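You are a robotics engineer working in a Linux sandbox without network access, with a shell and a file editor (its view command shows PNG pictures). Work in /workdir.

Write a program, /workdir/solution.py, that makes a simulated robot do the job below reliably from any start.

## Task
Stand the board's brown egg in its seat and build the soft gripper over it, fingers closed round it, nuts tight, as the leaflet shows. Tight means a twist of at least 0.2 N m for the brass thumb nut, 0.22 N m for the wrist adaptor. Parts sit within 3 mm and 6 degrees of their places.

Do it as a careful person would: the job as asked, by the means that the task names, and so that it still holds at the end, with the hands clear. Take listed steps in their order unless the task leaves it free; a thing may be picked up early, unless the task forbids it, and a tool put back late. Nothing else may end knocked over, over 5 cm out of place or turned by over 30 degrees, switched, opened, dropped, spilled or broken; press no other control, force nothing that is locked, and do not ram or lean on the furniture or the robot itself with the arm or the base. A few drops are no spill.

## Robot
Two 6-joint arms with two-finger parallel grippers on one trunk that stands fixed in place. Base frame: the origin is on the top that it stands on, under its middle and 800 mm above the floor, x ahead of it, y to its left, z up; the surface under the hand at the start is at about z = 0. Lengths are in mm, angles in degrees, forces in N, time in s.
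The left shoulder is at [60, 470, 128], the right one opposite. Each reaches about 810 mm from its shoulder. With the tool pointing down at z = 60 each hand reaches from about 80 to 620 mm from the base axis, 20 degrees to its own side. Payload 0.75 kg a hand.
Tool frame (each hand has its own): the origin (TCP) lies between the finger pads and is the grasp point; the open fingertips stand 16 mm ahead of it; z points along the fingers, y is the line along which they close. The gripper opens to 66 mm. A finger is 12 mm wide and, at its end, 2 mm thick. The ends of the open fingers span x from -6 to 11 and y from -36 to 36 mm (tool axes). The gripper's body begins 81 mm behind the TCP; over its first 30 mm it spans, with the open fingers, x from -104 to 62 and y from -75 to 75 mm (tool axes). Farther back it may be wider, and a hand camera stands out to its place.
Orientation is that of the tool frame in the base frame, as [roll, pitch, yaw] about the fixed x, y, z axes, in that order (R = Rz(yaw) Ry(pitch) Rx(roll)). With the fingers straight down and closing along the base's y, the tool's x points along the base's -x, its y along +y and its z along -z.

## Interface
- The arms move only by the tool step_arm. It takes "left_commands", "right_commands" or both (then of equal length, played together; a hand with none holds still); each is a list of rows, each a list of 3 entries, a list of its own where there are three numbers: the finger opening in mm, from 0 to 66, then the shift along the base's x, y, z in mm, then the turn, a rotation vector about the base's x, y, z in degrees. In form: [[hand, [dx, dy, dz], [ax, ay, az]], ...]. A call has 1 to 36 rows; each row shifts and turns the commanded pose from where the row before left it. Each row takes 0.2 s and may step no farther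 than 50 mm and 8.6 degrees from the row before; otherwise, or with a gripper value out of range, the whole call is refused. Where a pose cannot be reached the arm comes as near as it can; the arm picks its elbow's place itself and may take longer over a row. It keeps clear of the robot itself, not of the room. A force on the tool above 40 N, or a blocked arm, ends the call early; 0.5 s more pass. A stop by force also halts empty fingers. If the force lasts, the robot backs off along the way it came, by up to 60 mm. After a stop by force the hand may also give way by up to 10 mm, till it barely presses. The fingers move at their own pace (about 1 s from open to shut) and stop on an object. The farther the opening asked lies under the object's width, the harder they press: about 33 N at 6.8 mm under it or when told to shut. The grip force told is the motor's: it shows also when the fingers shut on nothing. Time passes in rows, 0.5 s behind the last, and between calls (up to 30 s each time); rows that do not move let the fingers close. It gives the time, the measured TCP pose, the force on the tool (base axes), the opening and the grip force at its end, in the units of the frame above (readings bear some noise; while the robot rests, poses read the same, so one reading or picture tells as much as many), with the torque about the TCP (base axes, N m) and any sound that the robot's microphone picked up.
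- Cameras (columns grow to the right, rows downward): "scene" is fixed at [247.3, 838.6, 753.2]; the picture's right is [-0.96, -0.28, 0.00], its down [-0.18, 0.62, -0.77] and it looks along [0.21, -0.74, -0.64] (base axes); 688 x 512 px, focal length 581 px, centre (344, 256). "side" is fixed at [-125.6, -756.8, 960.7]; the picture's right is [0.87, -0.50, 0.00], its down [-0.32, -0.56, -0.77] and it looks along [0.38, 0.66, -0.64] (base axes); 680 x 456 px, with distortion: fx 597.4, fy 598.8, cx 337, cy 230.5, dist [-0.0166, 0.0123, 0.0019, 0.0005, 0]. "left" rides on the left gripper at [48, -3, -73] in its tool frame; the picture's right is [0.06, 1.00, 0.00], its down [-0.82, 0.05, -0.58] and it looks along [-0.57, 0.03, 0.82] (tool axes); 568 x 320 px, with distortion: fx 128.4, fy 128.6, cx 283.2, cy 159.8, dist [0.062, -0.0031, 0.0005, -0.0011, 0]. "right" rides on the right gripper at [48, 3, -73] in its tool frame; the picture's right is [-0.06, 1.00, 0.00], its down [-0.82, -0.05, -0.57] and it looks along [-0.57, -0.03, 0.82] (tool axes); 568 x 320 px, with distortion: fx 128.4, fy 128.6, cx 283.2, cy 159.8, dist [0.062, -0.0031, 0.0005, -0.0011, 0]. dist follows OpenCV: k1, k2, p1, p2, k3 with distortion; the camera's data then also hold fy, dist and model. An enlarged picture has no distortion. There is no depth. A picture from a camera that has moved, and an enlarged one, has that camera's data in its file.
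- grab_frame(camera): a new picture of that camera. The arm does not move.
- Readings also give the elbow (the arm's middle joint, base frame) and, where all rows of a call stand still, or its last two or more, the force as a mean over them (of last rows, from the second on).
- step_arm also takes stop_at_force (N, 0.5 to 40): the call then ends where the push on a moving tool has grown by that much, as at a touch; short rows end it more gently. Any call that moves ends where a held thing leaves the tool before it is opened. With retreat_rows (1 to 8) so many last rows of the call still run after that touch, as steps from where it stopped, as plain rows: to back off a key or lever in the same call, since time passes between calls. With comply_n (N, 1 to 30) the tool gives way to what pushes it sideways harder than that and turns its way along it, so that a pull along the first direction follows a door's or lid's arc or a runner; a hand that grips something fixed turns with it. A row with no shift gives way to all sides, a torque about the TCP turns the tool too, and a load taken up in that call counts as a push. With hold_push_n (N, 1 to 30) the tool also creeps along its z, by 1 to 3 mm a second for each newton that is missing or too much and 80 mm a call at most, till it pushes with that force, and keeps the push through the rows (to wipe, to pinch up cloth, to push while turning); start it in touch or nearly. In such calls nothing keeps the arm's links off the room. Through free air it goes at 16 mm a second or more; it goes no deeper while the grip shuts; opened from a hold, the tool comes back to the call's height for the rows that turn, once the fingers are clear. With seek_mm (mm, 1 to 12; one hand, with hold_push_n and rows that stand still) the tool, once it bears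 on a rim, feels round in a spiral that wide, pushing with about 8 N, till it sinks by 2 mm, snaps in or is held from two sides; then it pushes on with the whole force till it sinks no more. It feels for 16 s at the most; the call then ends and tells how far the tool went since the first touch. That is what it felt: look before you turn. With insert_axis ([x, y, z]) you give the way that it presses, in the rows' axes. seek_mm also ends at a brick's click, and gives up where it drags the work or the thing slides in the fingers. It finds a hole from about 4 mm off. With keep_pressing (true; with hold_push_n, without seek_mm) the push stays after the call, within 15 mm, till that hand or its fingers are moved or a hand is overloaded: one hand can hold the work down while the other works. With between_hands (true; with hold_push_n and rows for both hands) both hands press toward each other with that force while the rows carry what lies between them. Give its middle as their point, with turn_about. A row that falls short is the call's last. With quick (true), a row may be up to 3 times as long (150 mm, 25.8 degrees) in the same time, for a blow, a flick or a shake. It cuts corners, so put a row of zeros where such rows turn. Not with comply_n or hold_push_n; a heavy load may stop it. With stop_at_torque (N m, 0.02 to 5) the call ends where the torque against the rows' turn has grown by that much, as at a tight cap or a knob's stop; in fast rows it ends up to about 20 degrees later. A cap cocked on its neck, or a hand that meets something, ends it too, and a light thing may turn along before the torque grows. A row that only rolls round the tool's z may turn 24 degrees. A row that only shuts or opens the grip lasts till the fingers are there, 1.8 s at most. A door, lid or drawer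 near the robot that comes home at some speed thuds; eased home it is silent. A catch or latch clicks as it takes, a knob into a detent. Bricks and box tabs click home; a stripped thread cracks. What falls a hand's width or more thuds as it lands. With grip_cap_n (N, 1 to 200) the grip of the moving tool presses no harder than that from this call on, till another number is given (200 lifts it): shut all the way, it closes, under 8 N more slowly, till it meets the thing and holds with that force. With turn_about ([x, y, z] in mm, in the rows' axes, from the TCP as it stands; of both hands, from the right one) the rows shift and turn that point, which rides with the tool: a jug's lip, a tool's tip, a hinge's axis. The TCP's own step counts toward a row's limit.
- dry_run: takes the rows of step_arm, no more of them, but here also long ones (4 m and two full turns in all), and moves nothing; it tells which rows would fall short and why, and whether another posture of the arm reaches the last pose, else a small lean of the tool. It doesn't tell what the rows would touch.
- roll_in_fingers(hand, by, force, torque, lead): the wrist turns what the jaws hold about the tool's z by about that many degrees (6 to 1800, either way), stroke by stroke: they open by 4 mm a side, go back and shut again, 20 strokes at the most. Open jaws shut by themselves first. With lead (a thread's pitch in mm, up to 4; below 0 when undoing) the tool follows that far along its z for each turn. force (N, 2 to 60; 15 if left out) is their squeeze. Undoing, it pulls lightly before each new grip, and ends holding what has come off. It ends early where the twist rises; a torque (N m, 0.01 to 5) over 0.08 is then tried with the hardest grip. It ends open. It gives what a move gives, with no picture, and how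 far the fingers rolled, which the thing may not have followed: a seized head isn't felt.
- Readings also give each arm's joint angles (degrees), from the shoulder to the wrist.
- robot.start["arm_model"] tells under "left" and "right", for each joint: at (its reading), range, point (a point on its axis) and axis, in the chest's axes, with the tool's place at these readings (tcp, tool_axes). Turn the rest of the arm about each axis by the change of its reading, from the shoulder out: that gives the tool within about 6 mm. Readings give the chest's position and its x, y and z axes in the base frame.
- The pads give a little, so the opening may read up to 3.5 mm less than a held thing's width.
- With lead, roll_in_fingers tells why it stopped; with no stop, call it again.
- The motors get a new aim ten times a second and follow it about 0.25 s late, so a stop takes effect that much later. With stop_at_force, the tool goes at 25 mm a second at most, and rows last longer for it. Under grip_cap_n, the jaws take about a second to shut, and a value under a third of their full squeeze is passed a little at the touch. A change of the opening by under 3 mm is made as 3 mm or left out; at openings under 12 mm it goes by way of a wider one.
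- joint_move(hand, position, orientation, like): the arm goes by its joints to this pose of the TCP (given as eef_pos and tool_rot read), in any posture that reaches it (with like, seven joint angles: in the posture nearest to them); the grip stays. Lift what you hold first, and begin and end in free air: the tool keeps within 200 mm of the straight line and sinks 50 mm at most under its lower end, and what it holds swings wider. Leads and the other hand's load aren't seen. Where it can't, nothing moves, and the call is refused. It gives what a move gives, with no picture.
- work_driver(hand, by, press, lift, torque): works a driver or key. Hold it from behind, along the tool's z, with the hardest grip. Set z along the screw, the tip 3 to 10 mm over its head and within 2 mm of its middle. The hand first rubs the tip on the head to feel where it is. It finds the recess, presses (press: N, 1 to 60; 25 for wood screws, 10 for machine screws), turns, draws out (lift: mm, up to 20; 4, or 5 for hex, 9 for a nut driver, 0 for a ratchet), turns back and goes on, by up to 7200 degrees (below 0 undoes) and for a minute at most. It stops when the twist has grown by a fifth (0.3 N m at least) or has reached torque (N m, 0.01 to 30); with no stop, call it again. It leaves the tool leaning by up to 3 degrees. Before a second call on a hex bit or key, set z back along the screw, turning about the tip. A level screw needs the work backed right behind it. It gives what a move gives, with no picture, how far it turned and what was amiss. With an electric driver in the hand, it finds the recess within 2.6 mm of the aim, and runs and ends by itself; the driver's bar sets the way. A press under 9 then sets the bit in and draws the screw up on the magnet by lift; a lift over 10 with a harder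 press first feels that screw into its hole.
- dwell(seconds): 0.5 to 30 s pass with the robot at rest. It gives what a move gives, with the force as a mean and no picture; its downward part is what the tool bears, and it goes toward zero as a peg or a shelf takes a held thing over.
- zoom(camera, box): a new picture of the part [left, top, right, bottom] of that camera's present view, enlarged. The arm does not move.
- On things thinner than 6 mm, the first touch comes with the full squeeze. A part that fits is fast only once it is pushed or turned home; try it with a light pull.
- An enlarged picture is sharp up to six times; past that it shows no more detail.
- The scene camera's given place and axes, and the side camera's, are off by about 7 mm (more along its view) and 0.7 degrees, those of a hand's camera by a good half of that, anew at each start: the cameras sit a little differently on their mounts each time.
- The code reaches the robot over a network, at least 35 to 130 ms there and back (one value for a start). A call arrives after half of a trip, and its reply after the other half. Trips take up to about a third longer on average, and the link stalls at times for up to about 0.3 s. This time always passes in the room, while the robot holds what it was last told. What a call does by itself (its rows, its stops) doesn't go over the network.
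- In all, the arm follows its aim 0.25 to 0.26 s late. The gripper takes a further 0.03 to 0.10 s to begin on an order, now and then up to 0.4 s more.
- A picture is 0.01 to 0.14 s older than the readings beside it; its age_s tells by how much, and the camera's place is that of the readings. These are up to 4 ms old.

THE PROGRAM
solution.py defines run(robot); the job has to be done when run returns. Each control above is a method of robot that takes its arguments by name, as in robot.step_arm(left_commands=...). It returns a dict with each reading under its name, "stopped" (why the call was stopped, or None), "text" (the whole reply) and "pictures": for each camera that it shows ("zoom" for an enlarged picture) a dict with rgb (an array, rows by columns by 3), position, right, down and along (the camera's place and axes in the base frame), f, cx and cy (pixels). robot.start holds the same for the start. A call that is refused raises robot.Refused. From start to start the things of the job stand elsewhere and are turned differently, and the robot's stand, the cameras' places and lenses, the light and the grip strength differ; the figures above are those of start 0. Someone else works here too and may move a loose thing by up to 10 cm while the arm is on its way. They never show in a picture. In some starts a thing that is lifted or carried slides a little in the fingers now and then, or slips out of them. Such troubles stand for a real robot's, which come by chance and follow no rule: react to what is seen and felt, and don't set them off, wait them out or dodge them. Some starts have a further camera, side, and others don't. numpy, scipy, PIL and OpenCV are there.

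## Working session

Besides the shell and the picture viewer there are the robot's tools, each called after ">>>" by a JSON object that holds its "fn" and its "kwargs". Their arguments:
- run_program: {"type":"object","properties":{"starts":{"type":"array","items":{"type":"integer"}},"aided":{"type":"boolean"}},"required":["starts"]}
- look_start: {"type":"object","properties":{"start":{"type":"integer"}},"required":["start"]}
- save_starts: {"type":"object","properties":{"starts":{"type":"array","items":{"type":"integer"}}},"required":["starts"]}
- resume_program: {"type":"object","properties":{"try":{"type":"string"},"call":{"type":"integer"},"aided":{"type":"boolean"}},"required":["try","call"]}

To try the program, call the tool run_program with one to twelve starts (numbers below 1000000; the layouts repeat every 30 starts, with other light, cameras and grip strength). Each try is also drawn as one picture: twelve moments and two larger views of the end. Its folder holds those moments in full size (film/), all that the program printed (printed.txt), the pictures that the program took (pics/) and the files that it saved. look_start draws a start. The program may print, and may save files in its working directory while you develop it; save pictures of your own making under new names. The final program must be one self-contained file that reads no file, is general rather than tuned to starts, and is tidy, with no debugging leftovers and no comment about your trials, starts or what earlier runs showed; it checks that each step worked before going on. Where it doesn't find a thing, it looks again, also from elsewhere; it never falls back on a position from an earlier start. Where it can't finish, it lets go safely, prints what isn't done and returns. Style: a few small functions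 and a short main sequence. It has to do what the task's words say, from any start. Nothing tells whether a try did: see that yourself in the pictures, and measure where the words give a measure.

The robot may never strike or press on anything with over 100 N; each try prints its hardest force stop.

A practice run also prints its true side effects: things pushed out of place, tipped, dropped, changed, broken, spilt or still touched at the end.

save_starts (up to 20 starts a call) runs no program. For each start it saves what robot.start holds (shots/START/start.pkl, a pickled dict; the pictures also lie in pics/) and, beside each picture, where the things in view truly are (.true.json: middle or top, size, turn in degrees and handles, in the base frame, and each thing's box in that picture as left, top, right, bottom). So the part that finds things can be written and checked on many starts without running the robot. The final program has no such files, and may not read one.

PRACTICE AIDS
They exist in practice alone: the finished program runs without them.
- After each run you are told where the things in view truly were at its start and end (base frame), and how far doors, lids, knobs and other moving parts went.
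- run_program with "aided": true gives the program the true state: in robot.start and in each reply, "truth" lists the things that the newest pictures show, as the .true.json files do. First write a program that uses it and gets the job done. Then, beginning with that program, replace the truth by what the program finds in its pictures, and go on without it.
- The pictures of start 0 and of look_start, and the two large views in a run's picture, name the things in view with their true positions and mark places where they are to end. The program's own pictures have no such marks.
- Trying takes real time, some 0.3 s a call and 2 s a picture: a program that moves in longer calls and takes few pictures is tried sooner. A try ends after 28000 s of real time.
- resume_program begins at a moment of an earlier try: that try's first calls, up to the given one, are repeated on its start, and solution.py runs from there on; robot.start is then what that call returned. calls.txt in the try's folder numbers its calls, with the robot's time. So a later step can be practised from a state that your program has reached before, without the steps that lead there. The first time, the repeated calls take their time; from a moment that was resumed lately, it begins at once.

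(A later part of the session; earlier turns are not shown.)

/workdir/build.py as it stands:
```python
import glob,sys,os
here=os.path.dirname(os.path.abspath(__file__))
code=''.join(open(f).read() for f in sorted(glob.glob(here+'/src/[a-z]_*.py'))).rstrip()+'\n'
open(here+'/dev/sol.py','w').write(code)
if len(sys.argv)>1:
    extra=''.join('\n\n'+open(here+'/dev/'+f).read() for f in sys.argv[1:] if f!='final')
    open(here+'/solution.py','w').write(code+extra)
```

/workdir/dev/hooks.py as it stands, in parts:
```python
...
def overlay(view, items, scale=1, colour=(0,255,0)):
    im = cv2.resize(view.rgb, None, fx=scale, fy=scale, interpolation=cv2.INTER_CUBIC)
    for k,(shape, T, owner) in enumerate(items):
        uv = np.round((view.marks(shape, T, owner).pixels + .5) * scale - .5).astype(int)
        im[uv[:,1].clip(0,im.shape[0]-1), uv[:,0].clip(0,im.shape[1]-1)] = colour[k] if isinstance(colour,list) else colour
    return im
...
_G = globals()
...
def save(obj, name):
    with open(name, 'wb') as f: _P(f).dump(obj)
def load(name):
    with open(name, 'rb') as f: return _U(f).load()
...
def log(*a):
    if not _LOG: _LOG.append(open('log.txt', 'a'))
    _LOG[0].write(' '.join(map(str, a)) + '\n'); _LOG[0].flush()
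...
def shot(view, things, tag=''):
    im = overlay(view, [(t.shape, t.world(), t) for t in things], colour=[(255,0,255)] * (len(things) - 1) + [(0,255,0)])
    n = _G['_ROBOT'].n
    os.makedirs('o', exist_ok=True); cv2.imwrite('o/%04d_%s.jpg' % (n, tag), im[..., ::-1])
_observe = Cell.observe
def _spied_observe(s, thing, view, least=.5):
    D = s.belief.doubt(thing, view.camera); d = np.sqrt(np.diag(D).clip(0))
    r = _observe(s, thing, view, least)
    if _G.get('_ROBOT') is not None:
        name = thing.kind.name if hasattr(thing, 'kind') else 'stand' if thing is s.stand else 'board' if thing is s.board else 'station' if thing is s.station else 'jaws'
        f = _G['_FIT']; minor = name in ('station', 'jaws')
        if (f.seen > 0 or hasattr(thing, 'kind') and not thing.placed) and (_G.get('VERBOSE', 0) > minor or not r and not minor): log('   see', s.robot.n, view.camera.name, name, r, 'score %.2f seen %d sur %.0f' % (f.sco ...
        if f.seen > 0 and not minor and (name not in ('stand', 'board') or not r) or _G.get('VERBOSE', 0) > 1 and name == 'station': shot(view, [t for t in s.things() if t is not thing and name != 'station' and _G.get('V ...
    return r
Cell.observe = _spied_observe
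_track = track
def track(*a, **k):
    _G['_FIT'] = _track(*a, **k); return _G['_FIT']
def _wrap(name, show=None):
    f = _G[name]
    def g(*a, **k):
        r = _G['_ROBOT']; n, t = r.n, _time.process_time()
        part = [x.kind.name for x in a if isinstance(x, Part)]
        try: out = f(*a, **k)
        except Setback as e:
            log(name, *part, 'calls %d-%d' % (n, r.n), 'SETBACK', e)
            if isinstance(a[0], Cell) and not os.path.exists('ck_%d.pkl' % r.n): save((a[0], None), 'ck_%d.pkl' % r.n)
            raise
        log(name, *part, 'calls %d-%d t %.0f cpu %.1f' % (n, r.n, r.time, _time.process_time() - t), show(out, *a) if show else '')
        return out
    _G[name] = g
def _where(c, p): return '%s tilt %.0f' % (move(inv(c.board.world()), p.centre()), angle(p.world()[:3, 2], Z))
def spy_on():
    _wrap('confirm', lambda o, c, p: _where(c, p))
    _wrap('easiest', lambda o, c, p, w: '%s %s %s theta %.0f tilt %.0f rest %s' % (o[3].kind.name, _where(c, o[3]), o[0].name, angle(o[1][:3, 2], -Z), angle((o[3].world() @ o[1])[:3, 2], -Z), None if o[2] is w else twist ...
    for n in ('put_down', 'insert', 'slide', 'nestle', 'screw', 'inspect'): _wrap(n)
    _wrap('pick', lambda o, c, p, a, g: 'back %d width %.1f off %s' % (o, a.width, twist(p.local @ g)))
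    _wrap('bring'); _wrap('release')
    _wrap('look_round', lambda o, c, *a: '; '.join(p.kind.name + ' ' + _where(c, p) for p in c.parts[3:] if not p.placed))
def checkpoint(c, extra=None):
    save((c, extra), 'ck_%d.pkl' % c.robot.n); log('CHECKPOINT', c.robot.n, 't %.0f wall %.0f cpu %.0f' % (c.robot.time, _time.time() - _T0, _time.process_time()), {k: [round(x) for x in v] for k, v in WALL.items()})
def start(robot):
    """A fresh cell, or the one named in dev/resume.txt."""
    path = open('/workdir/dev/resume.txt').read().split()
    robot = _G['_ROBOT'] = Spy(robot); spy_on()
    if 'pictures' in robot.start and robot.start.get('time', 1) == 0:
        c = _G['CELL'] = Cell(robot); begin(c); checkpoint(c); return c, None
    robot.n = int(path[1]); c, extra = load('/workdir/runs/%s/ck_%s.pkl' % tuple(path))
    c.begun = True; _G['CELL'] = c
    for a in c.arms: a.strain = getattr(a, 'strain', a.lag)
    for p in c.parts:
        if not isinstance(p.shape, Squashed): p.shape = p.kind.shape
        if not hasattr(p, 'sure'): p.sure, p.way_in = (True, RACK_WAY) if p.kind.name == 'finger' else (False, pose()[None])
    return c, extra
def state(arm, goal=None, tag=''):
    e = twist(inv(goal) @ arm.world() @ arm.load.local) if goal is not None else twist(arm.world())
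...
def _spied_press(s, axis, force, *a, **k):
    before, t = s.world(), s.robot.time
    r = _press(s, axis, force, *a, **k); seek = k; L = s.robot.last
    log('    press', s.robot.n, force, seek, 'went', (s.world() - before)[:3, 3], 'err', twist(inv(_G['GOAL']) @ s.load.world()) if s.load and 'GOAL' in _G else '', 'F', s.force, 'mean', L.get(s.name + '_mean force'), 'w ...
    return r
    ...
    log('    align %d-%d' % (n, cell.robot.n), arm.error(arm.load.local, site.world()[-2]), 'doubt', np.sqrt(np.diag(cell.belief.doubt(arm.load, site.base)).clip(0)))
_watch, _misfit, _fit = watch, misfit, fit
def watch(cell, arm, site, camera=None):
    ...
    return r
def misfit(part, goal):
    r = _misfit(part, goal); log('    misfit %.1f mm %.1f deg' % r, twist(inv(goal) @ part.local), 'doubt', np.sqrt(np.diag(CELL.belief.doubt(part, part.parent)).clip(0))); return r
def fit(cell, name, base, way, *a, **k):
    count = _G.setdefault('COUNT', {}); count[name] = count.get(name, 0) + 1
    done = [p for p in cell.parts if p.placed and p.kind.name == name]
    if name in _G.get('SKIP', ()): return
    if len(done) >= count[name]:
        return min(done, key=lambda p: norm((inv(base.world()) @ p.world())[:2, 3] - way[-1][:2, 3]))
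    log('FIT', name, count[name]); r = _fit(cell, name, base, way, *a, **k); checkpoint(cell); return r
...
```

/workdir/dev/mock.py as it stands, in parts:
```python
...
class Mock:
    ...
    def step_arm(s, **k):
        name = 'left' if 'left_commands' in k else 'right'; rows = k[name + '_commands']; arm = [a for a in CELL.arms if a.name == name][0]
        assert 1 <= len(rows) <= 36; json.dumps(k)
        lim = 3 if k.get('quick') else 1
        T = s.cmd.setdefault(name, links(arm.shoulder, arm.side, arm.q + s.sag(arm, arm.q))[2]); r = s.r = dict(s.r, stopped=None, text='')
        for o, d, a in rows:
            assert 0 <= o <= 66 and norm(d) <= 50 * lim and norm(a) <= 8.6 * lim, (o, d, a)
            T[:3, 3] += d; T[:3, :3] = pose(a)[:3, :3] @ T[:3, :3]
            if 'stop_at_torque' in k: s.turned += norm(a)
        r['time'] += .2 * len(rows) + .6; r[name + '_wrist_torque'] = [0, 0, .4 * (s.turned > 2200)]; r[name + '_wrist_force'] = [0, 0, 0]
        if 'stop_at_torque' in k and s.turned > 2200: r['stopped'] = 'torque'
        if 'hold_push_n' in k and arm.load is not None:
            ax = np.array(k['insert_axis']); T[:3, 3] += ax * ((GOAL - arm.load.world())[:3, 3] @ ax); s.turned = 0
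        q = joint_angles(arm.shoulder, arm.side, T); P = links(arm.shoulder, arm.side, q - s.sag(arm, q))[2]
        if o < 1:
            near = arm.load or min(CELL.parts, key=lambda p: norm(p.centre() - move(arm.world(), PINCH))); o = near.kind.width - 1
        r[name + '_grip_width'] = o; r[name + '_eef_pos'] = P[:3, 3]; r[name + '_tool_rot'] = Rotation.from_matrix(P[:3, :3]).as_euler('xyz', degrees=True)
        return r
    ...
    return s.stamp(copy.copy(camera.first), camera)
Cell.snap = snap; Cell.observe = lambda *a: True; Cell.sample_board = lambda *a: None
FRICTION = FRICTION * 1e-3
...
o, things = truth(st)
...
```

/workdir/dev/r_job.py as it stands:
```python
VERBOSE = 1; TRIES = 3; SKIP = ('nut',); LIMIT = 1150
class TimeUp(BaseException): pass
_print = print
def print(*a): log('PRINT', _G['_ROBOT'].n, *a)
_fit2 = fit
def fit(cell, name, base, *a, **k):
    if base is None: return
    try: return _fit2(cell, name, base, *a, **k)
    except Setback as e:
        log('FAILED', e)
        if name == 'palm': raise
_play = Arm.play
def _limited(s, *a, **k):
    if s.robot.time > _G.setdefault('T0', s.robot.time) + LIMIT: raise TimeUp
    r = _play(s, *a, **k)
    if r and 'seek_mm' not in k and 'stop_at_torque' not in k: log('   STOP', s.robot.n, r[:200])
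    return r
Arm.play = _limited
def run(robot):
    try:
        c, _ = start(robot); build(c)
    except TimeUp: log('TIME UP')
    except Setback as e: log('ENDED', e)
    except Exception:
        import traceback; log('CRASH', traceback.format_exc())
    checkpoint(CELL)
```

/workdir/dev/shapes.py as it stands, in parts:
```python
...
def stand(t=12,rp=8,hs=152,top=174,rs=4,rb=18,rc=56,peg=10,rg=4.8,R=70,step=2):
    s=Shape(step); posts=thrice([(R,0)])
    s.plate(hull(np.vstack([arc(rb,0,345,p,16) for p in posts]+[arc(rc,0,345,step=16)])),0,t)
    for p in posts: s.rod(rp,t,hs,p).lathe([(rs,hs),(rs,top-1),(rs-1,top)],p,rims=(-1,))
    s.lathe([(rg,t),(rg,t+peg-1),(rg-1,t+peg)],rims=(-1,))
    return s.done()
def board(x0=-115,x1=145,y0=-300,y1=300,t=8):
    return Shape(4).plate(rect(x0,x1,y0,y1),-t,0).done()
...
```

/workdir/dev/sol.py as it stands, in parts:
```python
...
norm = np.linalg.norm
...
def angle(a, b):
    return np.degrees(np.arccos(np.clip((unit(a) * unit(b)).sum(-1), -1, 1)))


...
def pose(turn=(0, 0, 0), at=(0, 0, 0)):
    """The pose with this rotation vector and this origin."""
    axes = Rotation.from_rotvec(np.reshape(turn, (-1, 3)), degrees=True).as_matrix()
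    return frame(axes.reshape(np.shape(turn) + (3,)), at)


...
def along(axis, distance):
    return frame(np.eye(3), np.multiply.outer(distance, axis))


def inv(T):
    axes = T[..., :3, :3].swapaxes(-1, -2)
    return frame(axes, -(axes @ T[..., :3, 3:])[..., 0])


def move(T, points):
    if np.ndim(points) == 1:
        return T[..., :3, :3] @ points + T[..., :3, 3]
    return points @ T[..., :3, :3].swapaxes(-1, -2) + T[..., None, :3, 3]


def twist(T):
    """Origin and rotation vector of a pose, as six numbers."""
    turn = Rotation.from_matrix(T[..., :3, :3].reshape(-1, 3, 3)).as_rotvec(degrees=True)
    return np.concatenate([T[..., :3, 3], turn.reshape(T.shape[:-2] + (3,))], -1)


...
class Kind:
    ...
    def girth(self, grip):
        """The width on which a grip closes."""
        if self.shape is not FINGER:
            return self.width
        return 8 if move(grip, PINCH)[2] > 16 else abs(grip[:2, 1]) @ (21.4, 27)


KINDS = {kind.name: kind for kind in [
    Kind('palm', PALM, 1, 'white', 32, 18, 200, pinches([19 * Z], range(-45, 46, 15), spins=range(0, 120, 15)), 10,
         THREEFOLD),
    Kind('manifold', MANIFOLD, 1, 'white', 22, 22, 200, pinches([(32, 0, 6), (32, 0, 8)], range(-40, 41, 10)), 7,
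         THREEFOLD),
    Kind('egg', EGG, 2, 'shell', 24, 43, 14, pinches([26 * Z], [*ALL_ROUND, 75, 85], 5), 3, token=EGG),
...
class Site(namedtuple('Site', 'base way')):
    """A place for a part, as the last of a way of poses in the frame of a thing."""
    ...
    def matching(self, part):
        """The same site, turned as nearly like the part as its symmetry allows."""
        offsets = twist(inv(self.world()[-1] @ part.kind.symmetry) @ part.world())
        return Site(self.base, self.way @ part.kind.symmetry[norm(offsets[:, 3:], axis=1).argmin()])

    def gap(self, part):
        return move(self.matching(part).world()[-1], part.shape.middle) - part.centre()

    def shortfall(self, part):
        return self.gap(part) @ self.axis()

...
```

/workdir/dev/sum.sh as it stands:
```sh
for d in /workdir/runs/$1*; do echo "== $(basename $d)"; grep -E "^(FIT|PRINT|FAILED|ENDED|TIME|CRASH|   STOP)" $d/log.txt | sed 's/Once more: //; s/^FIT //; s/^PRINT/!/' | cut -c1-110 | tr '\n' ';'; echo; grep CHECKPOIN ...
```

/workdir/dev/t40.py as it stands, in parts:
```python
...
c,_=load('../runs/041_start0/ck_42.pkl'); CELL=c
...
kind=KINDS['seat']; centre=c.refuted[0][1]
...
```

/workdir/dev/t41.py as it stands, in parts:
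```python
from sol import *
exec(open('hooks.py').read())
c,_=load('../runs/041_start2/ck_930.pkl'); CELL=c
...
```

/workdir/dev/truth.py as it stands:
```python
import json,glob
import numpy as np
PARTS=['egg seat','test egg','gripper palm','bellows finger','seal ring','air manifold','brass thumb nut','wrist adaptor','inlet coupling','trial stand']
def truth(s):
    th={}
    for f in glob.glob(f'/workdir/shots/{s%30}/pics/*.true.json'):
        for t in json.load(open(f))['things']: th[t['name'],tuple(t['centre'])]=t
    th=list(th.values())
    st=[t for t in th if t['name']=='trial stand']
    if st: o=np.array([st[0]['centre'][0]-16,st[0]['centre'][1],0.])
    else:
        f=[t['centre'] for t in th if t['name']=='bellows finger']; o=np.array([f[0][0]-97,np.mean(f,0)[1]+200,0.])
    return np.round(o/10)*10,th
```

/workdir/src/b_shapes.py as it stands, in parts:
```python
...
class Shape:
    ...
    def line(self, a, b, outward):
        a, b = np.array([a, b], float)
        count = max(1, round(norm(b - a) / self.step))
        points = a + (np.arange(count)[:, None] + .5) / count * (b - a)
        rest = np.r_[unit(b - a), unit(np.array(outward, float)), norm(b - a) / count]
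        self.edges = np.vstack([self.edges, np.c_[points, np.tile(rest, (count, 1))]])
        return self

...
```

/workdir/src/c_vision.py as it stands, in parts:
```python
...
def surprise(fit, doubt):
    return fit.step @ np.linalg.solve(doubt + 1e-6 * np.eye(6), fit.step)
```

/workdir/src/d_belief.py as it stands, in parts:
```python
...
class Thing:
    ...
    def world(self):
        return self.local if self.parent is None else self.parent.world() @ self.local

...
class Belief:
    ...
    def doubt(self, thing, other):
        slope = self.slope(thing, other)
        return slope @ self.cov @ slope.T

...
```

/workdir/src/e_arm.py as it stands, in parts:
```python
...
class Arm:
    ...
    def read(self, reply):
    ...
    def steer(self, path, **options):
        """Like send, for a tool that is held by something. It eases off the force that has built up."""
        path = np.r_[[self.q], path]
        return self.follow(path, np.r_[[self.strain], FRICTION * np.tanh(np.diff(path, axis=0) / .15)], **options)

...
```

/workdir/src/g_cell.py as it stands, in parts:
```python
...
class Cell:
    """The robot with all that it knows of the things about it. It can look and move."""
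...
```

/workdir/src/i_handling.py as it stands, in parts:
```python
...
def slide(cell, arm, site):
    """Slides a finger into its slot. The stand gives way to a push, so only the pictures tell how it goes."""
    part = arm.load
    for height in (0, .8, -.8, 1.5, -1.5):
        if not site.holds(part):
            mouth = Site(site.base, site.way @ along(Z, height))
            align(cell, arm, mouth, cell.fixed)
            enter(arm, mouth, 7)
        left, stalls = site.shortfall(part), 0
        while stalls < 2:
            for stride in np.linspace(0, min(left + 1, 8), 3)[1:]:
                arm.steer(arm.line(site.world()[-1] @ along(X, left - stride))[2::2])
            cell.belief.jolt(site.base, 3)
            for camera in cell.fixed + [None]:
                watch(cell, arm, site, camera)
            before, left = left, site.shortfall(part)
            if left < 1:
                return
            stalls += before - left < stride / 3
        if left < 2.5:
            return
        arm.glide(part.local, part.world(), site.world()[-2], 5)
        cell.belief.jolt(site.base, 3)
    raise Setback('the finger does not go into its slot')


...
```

```bash
cd /workdir/dev; python3 - <<'E'
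s=open('hooks.py').read()
a=s.index('_observe = Cell.observe'); b=s.index('def _wrap(')
s=s[:a]+'''_observe = Cell.observe
_FITS = []
def _spied_observe(s, thing, view, least=.5, pushes=(0,)):
    d = np.sqrt(np.diag(s.belief.doubt(thing, view.camera)).clip(0)); del _FITS[:]
    r = _observe(s, thing, view, least, pushes)
    if _G.get('_ROBOT') is not None:
        name = thing.kind.name if hasattr(thing, 'kind') else 'stand' if thing is s.stand else 'board' if thing is s.board else 'station' if thing is s.station else 'jaws'
        minor = name in ('station', 'jaws'); loosepart = hasattr(thing, 'kind') and not thing.placed
        if (_FITS or loosepart) and (_G.get('VERBOSE', 0) > minor or not r and not minor):
            log('   see', s.robot.n, view.camera.name, name, r, ' / '.join('score %.2f seen %d sur %.0f' % (f.score, f.seen, surprise(f, D)) for f, D in _FITS), 'step', _FITS and _FITS[-1][0].step, 'doubt', d)
        if _FITS and not minor and (name not in ('stand', 'board') and loosepart or r is False or len(_FITS) > 1 and r) or _G.get('VERBOSE', 0) > 1 and name == 'station':
            shot(view, [t for t in s.things() if t is not thing and name != 'station' and _G.get('VERBOSE')] + [thing], name + ('' if r else '_NO' if r is False else '_hid'))
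    return r
Cell.observe = _spied_observe
_track = track
def track(shape, start, doubt, *a, **k):
    _FITS.append((_track(shape, start, doubt, *a, **k), doubt)); return _FITS[-1][0]
_endwise = endwise
def endwise(part, views):
    r = _endwise(part, views)
    if np.isfinite(r) and _G.get('_ROBOT') is not None: log('    endwise', part.kind.name, len(views), '%.1f' % r)
    return r
_identify = identify
def identify(shape, poses, centre, views, *a):
    r = _identify(shape, poses, centre, views, *a)
    if _G.get('_CONFIRMING'):
        log('    identify', [k.name for k in KINDS.values() if k.shape is shape], len(poses), 'evidence %.1f score %.2f like %.2f' % (r[0], r[1].score, r[2]), 'at', move(inv(CELL.board.world()) @ r[1].pose, shape.middle), 'tilt %.0f' % angle(r[1].pose[:3, 2], Z))
        _CONFIRMING[:] = [views, _CONFIRMING[1] + [(r, shape)]]
    return r
_confirm = confirm
def confirm(cell, part):
    _G['_CONFIRMING'] = [[], []]
    try: return _confirm(cell, part)
    finally:
        views, found = _G.pop('_CONFIRMING')
        if found:
            (_, f, _), shape = max(found, key=lambda x: x[0][0]); os.makedirs('o', exist_ok=True)
            for i, v in enumerate(views):
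                cv2.imwrite('o/%04d_confirm%d_%s.jpg' % (cell.robot.n, i, part.kind.name), overlay(v, [(shape, part.world() if part.sure else f.pose, part)])[..., ::-1])
            save((cell, (part, views)), 'cf_%d.pkl' % cell.robot.n)
'''+s[b:]
s=s.replace("for n in ('put_down', 'insert', 'slide', 'nestle', 'screw', 'inspect'): _wrap(n)","for n in ('put_down', 'insert', 'slide', 'nestle', 'screw', 'inspect', 'unload', 'recover', 'draw_out'): _wrap(n)")
a=s.index("    for a in c.arms: a.strain = getattr"); b=s.index("    return c, extra\ndef state")
s=s[:a]+"    for p in c.parts:\n        if not isinstance(p.shape, Squashed): p.shape = p.kind.shape\n"+s[b:]
s=s.replace("_watch, _misfit, _fit = watch, misfit, fit","_watch, _fit = watch, fit")
a=s.index("def misfit(part, goal):"); b=s.index("def fit(cell, name, base, way")
s=s[:a]+'''_holds, _inspect = Site.holds, inspect
def _spied_holds(s, part):
    r = _holds(s, part)
    if norm(s.gap(part)) < 25 and _G.get('_ROBOT') is not None: log('    holds', _G['_ROBOT'].n, r, 'short %.1f' % s.shortfall(part), 'misfit %.1f mm %.1f deg' % s.misfit(part))
    return r
Site.holds = _spied_holds
def inspect(cell, part, site):
    try: return _inspect(cell, part, site)
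    finally: log('    misfit %.1f mm %.1f deg' % site.misfit(part), twist(inv(site.matching(part).world()[-1]) @ part.world()), 'doubt', np.sqrt(np.diag(cell.belief.doubt(part, part.parent)).clip(0)), 'stand', twist(cell.stand.local)[[0, 1, 5]], 'board', twist(cell.board.local)[[0, 1, 5]])
'''+s[b:]
s=s.replace("s.robot.time - t), (r or '')[17:110])","s.robot.time - t), (r or '')[17:110])")
open('hooks.py','w').write(s)
m=open('mock.py').read()
m=m.replace("Cell.observe = lambda *a: True;","Cell.observe = lambda *a, **k: True; endwise = lambda *a: 99;")
m=m.replace("T[:3, 3] += ax * ((GOAL - arm.load.world())[:3, 3] @ ax);","T[:3, 3] += ax * ((GOAL - arm.load.world())[:3, 3] @ ax - 6 * (arm.load.kind.name in ('nut', 'adaptor')));")
m=m.replace("o = near.kind.width - 1","o = near.kind.girth(inv(near.world()) @ arm.world()) - 1")
open('mock.py','w').write(m)
E
cd ..; python3 build.py hooks.py r_job.py; cd dev; export OMP_NUM_THREADS=1; (time python3 mock.py 1) 2>&1 | tail -5; grep -vE "^    (holds|wind)" /tmp/mock1/log.txt | cut -c1-170 | tail -60
```

```text
real	0m39.228s
user	0m34.896s
sys	0m0.440s
    watch 1140 scene True [ 14.6 -39.7  23.1   2.6  -1.1  -0.9] F [0 0 0] stand [0. 0. 0. 0. 0. 0.]
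    watch 1141 side True [ 14.6 -39.7  23.1   2.6  -1.1  -0.9] F [0 0 0] stand [0. 0. 0. 0. 0. 0.]
    align 1112-1151 [-14.8 -39.5  22.9   2.6  -1.3  -1. ] doubt [15.4 15.5 12.1  4.4  5.5  7.4]
    enter True 
    watch 1154 scene True [ -2.7 -53.4  20.3 173.7   2.9 -46.5] F [0 0 0] stand [0. 0. 0. 0. 0. 0.]
    watch 1155 side True [ -2.7 -53.4  20.3 173.7   2.9 -46.5] F [0 0 0] stand [0. 0. 0. 0. 0. 0.]
    watch 1156 None True [ -2.7 -53.4  20.3 173.7   2.9 -46.5] F [0 0 0] stand [0. 0. 0. 0. 0. 0.]
slide calls 1047-1156 t 1250 cpu 1.1 
release palm calls 1156-1163 t 1256 cpu 0.1 
    misfit 0.0 mm 0.0 deg [0. 0. 0. 0. 0. 0.] doubt [1.5 1.5 1.5 2.5 2.5 2.5] stand [0. 0. 0.] board [360.   0.   0.]
inspect finger calls 1163-1165 t 1256 cpu 0.0 
CHECKPOINT 1165 t 1256 wall 23 cpu 23 {'step_arm': [860, 1, 1161], 'zoom': [305, 0, 91]}
FIT finger 2
easiest calls 1165-1165 t 1256 cpu 0.5 finger [ 100. -200.  130.] tilt 0 right theta 40 tilt 40 rest None
easiest calls 1165-1165 t 1256 cpu 0.2 finger [ 100. -200.  130.] tilt 0 right theta 40 tilt 40 rest None
pick finger calls 1165-1165 SETBACK the right arm has no free way
PRINT 1165 Once more: the right arm has no free way.
recover calls 1165-1175 t 1262 cpu 0.1 
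easiest calls 1175-1175 t 1262 cpu 0.5 finger [ 100. -200.  130.] tilt 0 right theta 40 tilt 40 rest None
confirm finger calls 1175-1175 SETBACK the right arm has no free way
PRINT 1175 Once more: the right arm has no free way.
recover calls 1175-1185 t 1268 cpu 0.2 
FAILED the finger is not fitted
FIT finger 3
easiest calls 1185-1185 t 1268 cpu 0.5 finger [ 100. -200.  130.] tilt 0 right theta 30 tilt 30 rest None
confirm finger calls 1185-1185 SETBACK the right arm has no free way
PRINT 1185 Once more: the right arm has no free way.
recover calls 1185-1195 t 1274 cpu 0.1 
easiest calls 1195-1195 t 1274 cpu 0.5 finger [ 100. -200.  130.] tilt 0 right theta 30 tilt 30 rest None
confirm finger calls 1195-1195 SETBACK the right arm has no free way
PRINT 1195 Once more: the right arm has no free way.
recover calls 1195-1205 t 1280 cpu 0.2 
FAILED the finger is not fitted
FIT ring 1
easiest calls 1205-1205 t 1280 cpu 1.3 ring [-20. 204.   5.] tilt 0 left theta 20 tilt 20 rest None
confirm ring calls 1205-1205 SETBACK the right arm has no free way
PRINT 1205 Once more: the right arm has no free way.
recover calls 1205-1215 t 1286 cpu 0.1 
easiest calls 1215-1215 t 1286 cpu 1.0 ring [-20. 204.   5.] tilt 0 left theta 20 tilt 20 rest None
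confirm ring calls 1215-1215 SETBACK the right arm has no free way
PRINT 1215 Once more: the right arm has no free way.
recover calls 1215-1225 t 1292 cpu 0.1 
FAILED the ring is not fitted
FIT manifold 1
confirm manifold calls 1225-1225 SETBACK the right arm has no free way
PRINT 1225 Once more: the right arm has no free way.
recover calls 1225-1235 t 1298 cpu 0.1 
confirm manifold calls 1235-1235 SETBACK the right arm has no free way
PRINT 1235 Once more: the right arm has no free way.
recover calls 1235-1245 t 1304 cpu 0.1 
FAILED the manifold is not fitted
FIT adaptor 1
confirm adaptor calls 1245-1245 SETBACK the right arm has no free way
PRINT 1245 Once more: the right arm has no free way.
recover calls 1245-1255 t 1310 cpu 0.1 
confirm adaptor calls 1255-1255 SETBACK the right arm has no free way
PRINT 1255 Once more: the right arm has no free way.
recover calls 1255-1265 t 1316 cpu 0.1 
FAILED the adaptor is not fitted
CHECKPOINT 1265 t 1316 wall 36 cpu 35 {'step_arm': [920, 1, 1209], 'zoom': [345, 0, 103]}
```

```bash
cd /workdir/dev; grep -vE "^    (holds|wind)" /tmp/mock1/log.txt | cut -c1-190 | head -150 | grep -n "" | sed -n '1,40p;100,150p'; grep -n -A22 "FIT finger 1" /tmp/mock1/log.txt | cut -c1-200
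```

```text
1:look_round calls 2-34 t 55 cpu 3.2 seat [-143.   31.   -5.] tilt 90; egg [-287.  232.   -3.] tilt 100; palm [153.6 198.9   6. ] tilt 0; ring [-20. 204.   5.] tilt 0; ring [  37. -149.    5.]
2:CHECKPOINT 34 t 55 wall 4 cpu 4 {'step_arm': [14, 0, 46], 'zoom': [20, 0, 6]}
3:FIT seat 1
4:confirm seat calls 34-40 t 61 cpu 0.2 [-143.   31.   -5.] tilt 90
5:easiest calls 40-40 t 61 cpu 0.4 seat [-143.   31.   -5.] tilt 90 left theta 70 tilt 36 rest None
6:pick seat calls 40-53 t 82 cpu 0.2 back 50 width 35.0 off [-0.5  0.   0.4  0.1  0.2 -0.1]
7:draw_out calls 53-57 t 85 cpu 0.0 
8:bring calls 57-67 t 99 cpu 0.7 
9:    align 67-69 [ 0.   0.1  0.3 -0.  -0.  -0.1] doubt [ 8.7 12.  13.2  3.9  4.3  2.7]
10:    enter False 0.1,0.0,0.0|-0  0.1,0.0,-0.3|-0  0.1,0.0,-0.5|-0  0.1,0.0,-0.8|-0  0.1,0.0,-1.1|-0  0.1,0.0,-1.4|-0  0.1,0.0,-1.7|-0  0.1,0.0,-2.0|-0  0.1,0.0,-2.2|-0  0.1,0.0,-2.5|-0  0.1,0
11:    press 82 3 {'seek_mm': 3} went [-0.1  0.1 -9.9] err [ 0.  -0.1  0.  -0.1 -0.  -0.1] F [0 0 0] mean None w 35.0 t 1.0 
12:    press 83 3 {} went [-0.  0. -0.] err [ 0.  -0.1  0.  -0.1 -0.  -0.1] F [0 0 0] mean None w 35.0 t 1.8 
13:insert calls 67-85 t 113 cpu 0.2 
14:release calls 85-91 t 118 cpu 0.1 
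15:    misfit 0.0 mm 0.0 deg [0. 0. 0. 0. 0. 0.] doubt [1.6 1.6 1.5 2.5 2.5 0. ] stand [0. 0. 0.] board [360.   0.   0.]
16:inspect seat calls 91-93 t 119 cpu 0.0 
17:CHECKPOINT 93 t 119 wall 5 cpu 6 {'step_arm': [55, 0, 104], 'zoom': [38, 0, 11]}
18:FIT egg 1
19:confirm egg calls 93-99 t 129 cpu 0.6 [-287.  232.   -3.] tilt 100
20:easiest calls 99-99 t 129 cpu 0.2 egg [-287.  232.   -3.] tilt 100 left theta 80 tilt 25 rest None
21:pick egg calls 99-110 t 139 cpu 0.1 back 50 width 42.0 off [0.1 0.  0.9 0.  0.4 0. ]
22:draw_out calls 110-114 t 142 cpu 0.0 
23:bring calls 114-125 t 153 cpu 0.5 
24:    align 125-127 [ 0.   0.1  0.3 -0.  -0.1 -0. ] doubt [ 8.5 11.9 13.5  3.6  4.6  2.8]
25:    press 131 2 {} went [ 0.  -0.   2.5] err [ 0.1  0.  -0.  -0.  -0.2 -0.1] F [0 0 0] mean None w 42.0 t 1.8 
26:nestle calls 125-131 t 158 cpu 0.1 
27:release calls 131-137 t 163 cpu 0.1 
28:    misfit 0.0 mm 0.0 deg [0. 0. 0. 0. 0. 0.] doubt [1.9 1.9 1.5 2.5 2.5 0. ] stand [0. 0. 0.] board [360.   0.   0.]
29:inspect egg calls 137-139 t 163 cpu 0.0 
30:CHECKPOINT 139 t 163 wall 7 cpu 8 {'step_arm': [84, 0, 143], 'zoom': [55, 0, 17]}
31:FIT palm 1
32:confirm palm calls 139-145 t 171 cpu 0.2 [153.6 198.9   6. ] tilt 0
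33:easiest calls 145-145 t 171 cpu 0.2 palm [153.6 198.9   6. ] tilt 0 left theta 30 tilt 30 rest None
34:pick palm calls 145-156 t 185 cpu 0.2 back 50 width 17.0 off [-0.2  0.   0.6  0.1  0.1 -0. ]
35:draw_out calls 156-160 t 188 cpu 0.0 
36:bring calls 160-168 t 195 cpu 0.1 
37:    align 168-170 [-0.1  0.3  0.4  0.   0.1 -0.1] doubt [10.8 13.1 12.   3.8  4.5  3.4]
38:    enter False -0.2,0.2,0.2|-0  -0.2,0.2,-0.1|-0  -0.2,0.2,-0.4|-0  -0.2,0.2,-0.7|-0  -0.2,0.2,-1.0|-0  -0.2,0.2,-1.3|-0  -0.2,0.2,-1.6|-0  -0.2,0.2,-1.9|-0  -0.2,0.2,-2.2|-0  -0.2,0.2,-2.5
39:    press 183 3 {'seek_mm': 3} went [ -0.2   0.5 -21.9] err [ 0.3  0.2 -0.   0.   0.1 -0.1] F [0 0 0] mean None w 17.0 t 1.0 
40:    press 184 3 {} went [ 0. -0.  0.] err [ 0.3  0.2 -0.   0.   0.1 -0.1] F [0 0 0] mean None w 17.0 t 1.8 
100:    tighten 660 True [-0.8,-1.8,5.8 F0,0,0 T0.40/0.40 w24.5]
101:screw nut calls 593-666 t 858 cpu 0.7 
102:    misfit 0.4 mm 0.0 deg [ 0.   0.  -0.4  0.   0.   0. ] doubt [0.4 0.4 1.8 1.1 1.1 0. ] stand [0. 0. 0.] board [360.   0.   0.]
103:inspect nut calls 666-668 t 859 cpu 0.0 
104:CHECKPOINT 668 t 859 wall 14 cpu 15 {'step_arm': [476, 1, 797], 'zoom': [192, 0, 58]}
105:FIT finger 1
106:easiest calls 668-668 t 859 cpu 0.7 finger [ 100. -256.  130.] tilt 0 right theta 30 tilt 30 rest None
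107:easiest calls 668-668 t 859 cpu 0.3 finger [ 100. -256.  130.] tilt 0 right theta 30 tilt 30 rest None
108:pick finger calls 668-679 t 867 cpu 0.1 back 50 width 20.4 off [-0.6  0.   0.2  0.1  0.  -0. ]
109:draw_out calls 679-690 t 875 cpu 0.1 
110:    watch 693 None True [50.   0.  -0.1  0.  -0.   0. ] F [0 0 0] stand [0. 0. 0. 0. 0. 0.]
111:    watch 696 None True [50. -0. -0.  0. -0.  0.] F [0 0 0] stand [0. 0. 0. 0. 0. 0.]
112:bring calls 690-698 t 886 cpu 0.7 
113:    watch 699 None True [29.8  0.5 -0.1 -0.1  0.2 -0.1] F [0 0 0] stand [0. 0. 0. 0. 0. 0.]
114:    watch 700 scene True [29.8  0.5 -0.1 -0.1  0.2 -0.1] F [0 0 0] stand [0. 0. 0. 0. 0. 0.]
115:    watch 701 side True [29.8  0.5 -0.1 -0.1  0.2 -0.1] F [0 0 0] stand [0. 0. 0. 0. 0. 0.]
116:    watch 703 None True [29.9  0.2 -0.  -0.2  0.2 -0. ] F [0 0 0] stand [0. 0. 0. 0. 0. 0.]
117:    watch 704 scene True [29.9  0.2 -0.  -0.2  0.2 -0. ] F [0 0 0] stand [0. 0. 0. 0. 0. 0.]
118:    watch 705 side True [29.9  0.2 -0.  -0.2  0.2 -0. ] F [0 0 0] stand [0. 0. 0. 0. 0. 0.]
119:    align 698-705 [ 0.9  0.2 -0.  -0.2  0.2 -0. ] doubt [12.7 11.8 12.2  5.4  4.3  4.9]
120:    enter False 0.8,0.1,-0.0|-0  -0.4,0.1,-0.0|-0  -0.5,0.0,-0.0|-0  -1.6,0.2,0.0|-0  -1.8,0.1,-0.0|-0  -2.0,0.1,0.0|-0  -2.3,0.1,0.0|-0  -2.5,0.1,0.0|-0  -2.6,0.1,0.0|-0  -2.8,0.1,0.0|-0  -
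121:    watch 720 scene True [  23.1   -2.8   19.5 -112.4  108.3  -28.3] F [0 0 0] stand [0. 0. 0. 0. 0. 0.]
122:    watch 721 side True [  23.1   -2.8   19.5 -112.4  108.3  -28.3] F [0 0 0] stand [0. 0. 0. 0. 0. 0.]
123:    watch 722 None True [  23.1   -2.8   19.5 -112.4  108.3  -28.3] F [0 0 0] stand [0. 0. 0. 0. 0. 0.]
124:    watch 725 scene True [  24.5   -2.7   19.5 -112.4  108.3  -28.3] F [0 0 0] stand [0. 0. 0. 0. 0. 0.]
125:    watch 726 side True [  24.5   -2.7   19.5 -112.4  108.3  -28.3] F [0 0 0] stand [0. 0. 0. 0. 0. 0.]
126:    watch 727 None True [  24.5   -2.7   19.5 -112.4  108.3  -28.3] F [0 0 0] stand [0. 0. 0. 0. 0. 0.]
127:    watch 760 None True [28.7  0.2 -0.6  0.2  0.1 -0.4] F [0 0 0] stand [0. 0. 0. 0. 0. 0.]
128:    watch 761 scene True [28.7  0.2 -0.6  0.2  0.1 -0.4] F [0 0 0] stand [0. 0. 0. 0. 0. 0.]
129:    watch 762 side True [28.7  0.2 -0.6  0.2  0.1 -0.4] F [0 0 0] stand [0. 0. 0. 0. 0. 0.]
130:    watch 764 None True [28.8  0.1 -0.4  0.2  0.1 -0.4] F [0 0 0] stand [0. 0. 0. 0. 0. 0.]
131:    watch 765 scene True [28.8  0.1 -0.4  0.2  0.1 -0.4] F [0 0 0] stand [0. 0. 0. 0. 0. 0.]
132:    watch 766 side True [28.8  0.1 -0.4  0.2  0.1 -0.4] F [0 0 0] stand [0. 0. 0. 0. 0. 0.]
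133:    align 759-766 [-0.2  0.1 -0.4  0.2  0.1 -0.4] doubt [13.1 12.4 12.2  5.4  4.4  5.4]
134:    enter True -0.3,0.1,-0.2|-0  -1.6,0.2,-0.1|-0  -2.8,0.2,-0.1|-0  -4.1,0.2,-0.1|-0  -5.4,0.2,-0.1|-0  -6.7,0.2,-0.1|-0  -8.0,0.2,-0.1|-0
135:    watch 776 scene True [  18.5   -2.8   19.5 -112.4  108.3  -28.3] F [0 0 0] stand [0. 0. 0. 0. 0. 0.]
136:    watch 777 side True [  18.5   -2.8   19.5 -112.4  108.3  -28.3] F [0 0 0] stand [0. 0. 0. 0. 0. 0.]
137:    watch 778 None True [  18.5   -2.8   19.5 -112.4  108.3  -28.3] F [0 0 0] stand [0. 0. 0. 0. 0. 0.]
138:    watch 781 scene True [  19.9   -2.8   19.5 -112.3  108.3  -28.3] F [0 0 0] stand [0. 0. 0. 0. 0. 0.]
139:    watch 782 side True [  19.9   -2.8   19.5 -112.3  108.3  -28.3] F [0 0 0] stand [0. 0. 0. 0. 0. 0.]
140:    watch 783 None True [  19.9   -2.8   19.5 -112.3  108.3  -28.3] F [0 0 0] stand [0. 0. 0. 0. 0. 0.]
141:    watch 816 None True [28.7  0.2  1.   0.2  0.1 -0.4] F [0 0 0] stand [0. 0. 0. 0. 0. 0.]
142:    watch 817 scene True [28.7  0.2  1.   0.2  0.1 -0.4] F [0 0 0] stand [0. 0. 0. 0. 0. 0.]
143:    watch 818 side True [28.7  0.2  1.   0.2  0.1 -0.4] F [0 0 0] stand [0. 0. 0. 0. 0. 0.]
144:    watch 820 None True [28.9  0.2  0.1  0.2  0.1 -0.4] F [0 0 0] stand [0. 0. 0. 0. 0. 0.]
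145:    watch 821 scene True [28.9  0.2  0.1  0.2  0.1 -0.4] F [0 0 0] stand [0. 0. 0. 0. 0. 0.]
146:    watch 822 side True [28.9  0.2  0.1  0.2  0.1 -0.4] F [0 0 0] stand [0. 0. 0. 0. 0. 0.]
147:    align 815-822 [-0.1  0.2  0.1  0.2  0.1 -0.4] doubt [13.4 13.1 12.3  5.4  4.4  5.8]
148:    enter True -0.3,0.0,0.0|-0  -1.6,0.2,-0.1|-0  -2.9,0.2,-0.1|-0  -4.2,0.2,-0.1|-0  -5.5,0.2,-0.1|-0  -6.8,0.2,-0.1|-0  -8.1,0.2,-0.1|-0
149:    watch 832 scene True [  18.4   -2.8   19.5 -112.4  108.3  -28.3] F [0 0 0] stand [0. 0. 0. 0. 0. 0.]
150:    watch 833 side True [  18.4   -2.8   19.5 -112.4  108.3  -28.3] F [0 0 0] stand [0. 0. 0. 0. 0. 0.]
211:FIT finger 1
212-easiest calls 668-668 t 859 cpu 0.7 finger [ 100. -256.  130.] tilt 0 right theta 30 tilt 30 rest None
213-easiest calls 668-668 t 859 cpu 0.3 finger [ 100. -256.  130.] tilt 0 right theta 30 tilt 30 rest None
214-pick finger calls 668-679 t 867 cpu 0.1 back 50 width 20.4 off [-0.6  0.   0.2  0.1  0.  -0. ]
215-draw_out calls 679-690 t 875 cpu 0.1 
216-    watch 693 None True [50.   0.  -0.1  0.  -0.   0. ] F [0 0 0] stand [0. 0. 0. 0. 0. 0.]
217-    watch 696 None True [50. -0. -0.  0. -0.  0.] F [0 0 0] stand [0. 0. 0. 0. 0. 0.]
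218-bring calls 690-698 t 886 cpu 0.7 
219-    watch 699 None True [29.8  0.5 -0.1 -0.1  0.2 -0.1] F [0 0 0] stand [0. 0. 0. 0. 0. 0.]
220-    watch 700 scene True [29.8  0.5 -0.1 -0.1  0.2 -0.1] F [0 0 0] stand [0. 0. 0. 0. 0. 0.]
221-    watch 701 side True [29.8  0.5 -0.1 -0.1  0.2 -0.1] F [0 0 0] stand [0. 0. 0. 0. 0. 0.]
222-    watch 703 None True [29.9  0.2 -0.  -0.2  0.2 -0. ] F [0 0 0] stand [0. 0. 0. 0. 0. 0.]
223-    watch 704 scene True [29.9  0.2 -0.  -0.2  0.2 -0. ] F [0 0 0] stand [0. 0. 0. 0. 0. 0.]
224-    watch 705 side True [29.9  0.2 -0.  -0.2  0.2 -0. ] F [0 0 0] stand [0. 0. 0. 0. 0. 0.]
225-    align 698-705 [ 0.9  0.2 -0.  -0.2  0.2 -0. ] doubt [12.7 11.8 12.2  5.4  4.3  4.9]
226-    enter False 0.8,0.1,-0.0|-0  -0.4,0.1,-0.0|-0  -0.5,0.0,-0.0|-0  -1.6,0.2,0.0|-0  -1.8,0.1,-0.0|-0  -2.0,0.1,0.0|-0  -2.3,0.1,0.0|-0  -2.5,0.1,0.0|-0  -2.6,0.1,0.0|-0  -2.8,0.1,0.0|-0  -3.1,0.
227-    watch 720 scene True [  23.1   -2.8   19.5 -112.4  108.3  -28.3] F [0 0 0] stand [0. 0. 0. 0. 0. 0.]
228-    watch 721 side True [  23.1   -2.8   19.5 -112.4  108.3  -28.3] F [0 0 0] stand [0. 0. 0. 0. 0. 0.]
229-    watch 722 None True [  23.1   -2.8   19.5 -112.4  108.3  -28.3] F [0 0 0] stand [0. 0. 0. 0. 0. 0.]
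230-    watch 725 scene True [  24.5   -2.7   19.5 -112.4  108.3  -28.3] F [0 0 0] stand [0. 0. 0. 0. 0. 0.]
231-    watch 726 side True [  24.5   -2.7   19.5 -112.4  108.3  -28.3] F [0 0 0] stand [0. 0. 0. 0. 0. 0.]
232-    watch 727 None True [  24.5   -2.7   19.5 -112.4  108.3  -28.3] F [0 0 0] stand [0. 0. 0. 0. 0. 0.]
233-    watch 760 None True [28.7  0.2 -0.6  0.2  0.1 -0.4] F [0 0 0] stand [0. 0. 0. 0. 0. 0.]
```

```bash
cd /workdir; python3 - <<'E'
s=open('src/i_handling.py').read()
s=s.replace("arm.steer(arm.line(site.world()[-1] @ along(X, left - stride))[2::2])","arm.steer(arm.line(site.world()[-1] @ along(X, left - stride) @ inv(part.local))[2::2])")
open('src/i_handling.py','w').write(s)
E
python3 build.py hooks.py r_job.py; cd dev; export OMP_NUM_THREADS=1; (python3 mock.py 1 nut & python3 mock.py 0 nut; wait) 2>&1 | tail -5; for s in 0 1; do grep -E "^(FIT|PRINT|FAILED|ENDED|TIME|CRASH|   STOP)" /tmp/mock$s/log.txt | sed 's/Once more: //; s/^FIT //; s/^PRINT/!/' | cut -c1-110 | tr '\n' ';'; echo; tail -1 /tmp/mock$s/log.txt; done; grep -A60 "FIT finger 1" /tmp/mock1/log.txt | cut -c1-150 | sed -n '16,50p'; cat t40.py
```

```text
seat 1;! 57 the left arm has no free way.;egg 1;palm 1;finger 1;finger 2;finger 3;ring 1;ring 2;ring 3;! 666 no hand gets at the ring.;! 670 no hand gets at the ring.;FAILED the ring is not fitted;manifold 1;adaptor 1;coupling 1;
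CHECKPOINT 915 t 949 wall 70 cpu 65 {'step_arm': [602, 1, 852], 'zoom': [313, 0, 94]}
seat 1;egg 1;palm 1;finger 1;finger 2;finger 3;ring 1;ring 2;ring 3;! 547 no hand gets at the ring.;! 551 no hand gets at the ring.;FAILED the ring is not fitted;manifold 1;adaptor 1;coupling 1;! 796 no hand gets at the coupling.;! 800 no hand gets at the coupling.;FAILED the coupling is not fitted;
CHECKPOINT 804 t 817 wall 74 cpu 64 {'step_arm': [517, 1, 727], 'zoom': [287, 0, 86]}
    enter False 0.8,0.1,-0.0|-0  -0.4,0.1,-0.0|-0  -0.5,0.0,-0.0|-0  -1.6,0.2,0.0|-0  -1.8,0.1,-0.0|-0  -2.0,0.1,0.0|-0  -2.3,0.1,0.0|-0  -2.5,0.1,0.0
    watch 247 scene True [17.6 -0.  -0.  -0.  -0.   0. ] F [0 0 0] stand [0. 0. 0. 0. 0. 0.]
    watch 248 side True [17.6 -0.  -0.  -0.  -0.   0. ] F [0 0 0] stand [0. 0. 0. 0. 0. 0.]
    watch 249 None True [17.6 -0.  -0.  -0.  -0.   0. ] F [0 0 0] stand [0. 0. 0. 0. 0. 0.]
    watch 252 scene True [ 9.6 -0.  -0.  -0.  -0.   0. ] F [0 0 0] stand [0. 0. 0. 0. 0. 0.]
    watch 253 side True [ 9.6 -0.  -0.  -0.  -0.   0. ] F [0 0 0] stand [0. 0. 0. 0. 0. 0.]
    watch 254 None True [ 9.6 -0.  -0.  -0.  -0.   0. ] F [0 0 0] stand [0. 0. 0. 0. 0. 0.]
    watch 257 scene True [ 1.6 -0.  -0.   0.  -0.   0. ] F [0 0 0] stand [0. 0. 0. 0. 0. 0.]
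    watch 258 side True [ 1.6 -0.  -0.   0.  -0.   0. ] F [0 0 0] stand [0. 0. 0. 0. 0. 0.]
    watch 259 None True [ 1.6 -0.  -0.   0.  -0.   0. ] F [0 0 0] stand [0. 0. 0. 0. 0. 0.]
    watch 262 scene True [-1. -0. -0. -0.  0.  0.] F [0 0 0] stand [0. 0. 0. 0. 0. 0.]
    watch 263 side True [-1. -0. -0. -0.  0.  0.] F [0 0 0] stand [0. 0. 0. 0. 0. 0.]
    watch 264 None True [-1. -0. -0. -0.  0.  0.] F [0 0 0] stand [0. 0. 0. 0. 0. 0.]
slide calls 225-264 t 272 cpu 0.4 
release palm calls 264-270 t 277 cpu 0.0 
    misfit 0.0 mm 0.0 deg [0. 0. 0. 0. 0. 0.] doubt [1.5 1.5 1.5 2.5 2.5 2.5] stand [0. 0. 0.] board [360.   0.   0.]
inspect finger calls 270-272 t 277 cpu 0.0 
CHECKPOINT 272 t 277 wall 8 cpu 8 {'step_arm': [170, 0, 243], 'zoom': [102, 0, 31]}
FIT finger 2
easiest calls 272-272 t 277 cpu 0.3 finger [ 100. -200.  130.] tilt 0 right theta 40 tilt 40 rest None
easiest calls 272-272 t 277 cpu 0.2 finger [ 100. -200.  130.] tilt 0 right theta 40 tilt 40 rest None
pick finger calls 272-283 t 288 cpu 0.1 back 50 width 7.0 off [ 0.2 -0.   0.5 -0.1  0.   0.1]
draw_out calls 283-294 t 296 cpu 0.0 
    watch 297 None True [47.4  0.7  7.5  0.   0.   0. ] F [0 0 0] stand [0. 0. 0. 0. 0. 0.]
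    watch 300 None True [49.3 -0.1  0.3  0.1 -0.  -0. ] F [0 0 0] stand [0. 0. 0. 0. 0. 0.]
bring calls 294-302 t 304 cpu 0.3 
    watch 303 None True [29.2 -0.4  0.1 -0.   0.1  0. ] F [0 0 0] stand [0. 0. 0. 0. 0. 0.]
    watch 304 scene True [29.2 -0.4  0.1 -0.   0.1  0. ] F [0 0 0] stand [0. 0. 0. 0. 0. 0.]
    watch 305 side True [29.2 -0.4  0.1 -0.   0.1  0. ] F [0 0 0] stand [0. 0. 0. 0. 0. 0.]
    watch 306 None True [29.2 -0.4  0.1 -0.   0.1  0. ] F [0 0 0] stand [0. 0. 0. 0. 0. 0.]
    watch 307 scene True [29.2 -0.4  0.1 -0.   0.1  0. ] F [0 0 0] stand [0. 0. 0. 0. 0. 0.]
    watch 308 side True [29.2 -0.4  0.1 -0.   0.1  0. ] F [0 0 0] stand [0. 0. 0. 0. 0. 0.]
    align 302-308 [ 0.2 -0.4  0.1 -0.   0.1  0. ] doubt [11.  14.7 14.   4.5  5.4  4.9]
    enter False -0.2,-0.3,0.2|-0  -0.5,-0.2,0.1|-0  -0.7,-0.2,0.1|-0  -0.9,-0.2,0.1|-0  -1.1,-0.2,0.1|-0  -1.3,-0.2,0.1|-0  -1.6,-0.2,0.1|-0  -1.8,-0.
    watch 323 scene True [18.4 -0.   0.   0.  -0.  -0. ] F [0 0 0] stand [0. 0. 0. 0. 0. 0.]
from sol import *
exec(open('hooks.py').read())
c,_=load('../runs/041_start0/ck_42.pkl'); CELL=c
print(c.refuted[0][1], twist(c.board.world()))
def vf(folder,k):
    import json, glob
    f = glob.glob('/workdir/runs/%s/pics/%03d_*.png' % (folder, k))[0]
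    p = json.load(open(f[:-3] + 'json')); p['rgb'] = cv2.imread(f)[..., ::-1].copy(); v = View(p)
    arm=min(c.arms,key=lambda a: -leeway(joint_angles(a.shoulder, a.side, v.told @ inv(a.camera.mounts[0]))))
    arm.q=joint_angles(arm.shoulder, arm.side, v.told @ inv(arm.camera.mounts[0])); print(arm.name)
    return c.stamp(v, arm.camera)
views=[vf('041_start0',k) for k in (49,52)]
kind=KINDS['seat']; centre=c.refuted[0][1]
spots = spots_near(c, centre, 15 + kind.patch, 2)
print([p for p in islice(proposals(kind,[c.refresh(v) for v in views],spots),3)])
for ev,fit,lk in candidates(c,kind,views,spots,2): print(ev,fit.score,lk,move(fit.pose,kind.shape.middle),fit.pose[:3,2])
ev,fit,lk=identify(kind.shape,ANY_WAY,np.array([219,205,18.]),views); print(ev,fit.score,lk,move(fit.pose,kind.shape.middle),fit.pose[:3,2])
from mont import mont
mont([overlay(v,[(kind.shape,fit.pose,None)]) for v in views]+[(np.dstack([v.tint('black')]*3)*255).astype('uint8') for v in views],2)
print([v.camera.board_colour() for v in views], views[0].rgb[160,230], views[1].rgb[160,290])
```

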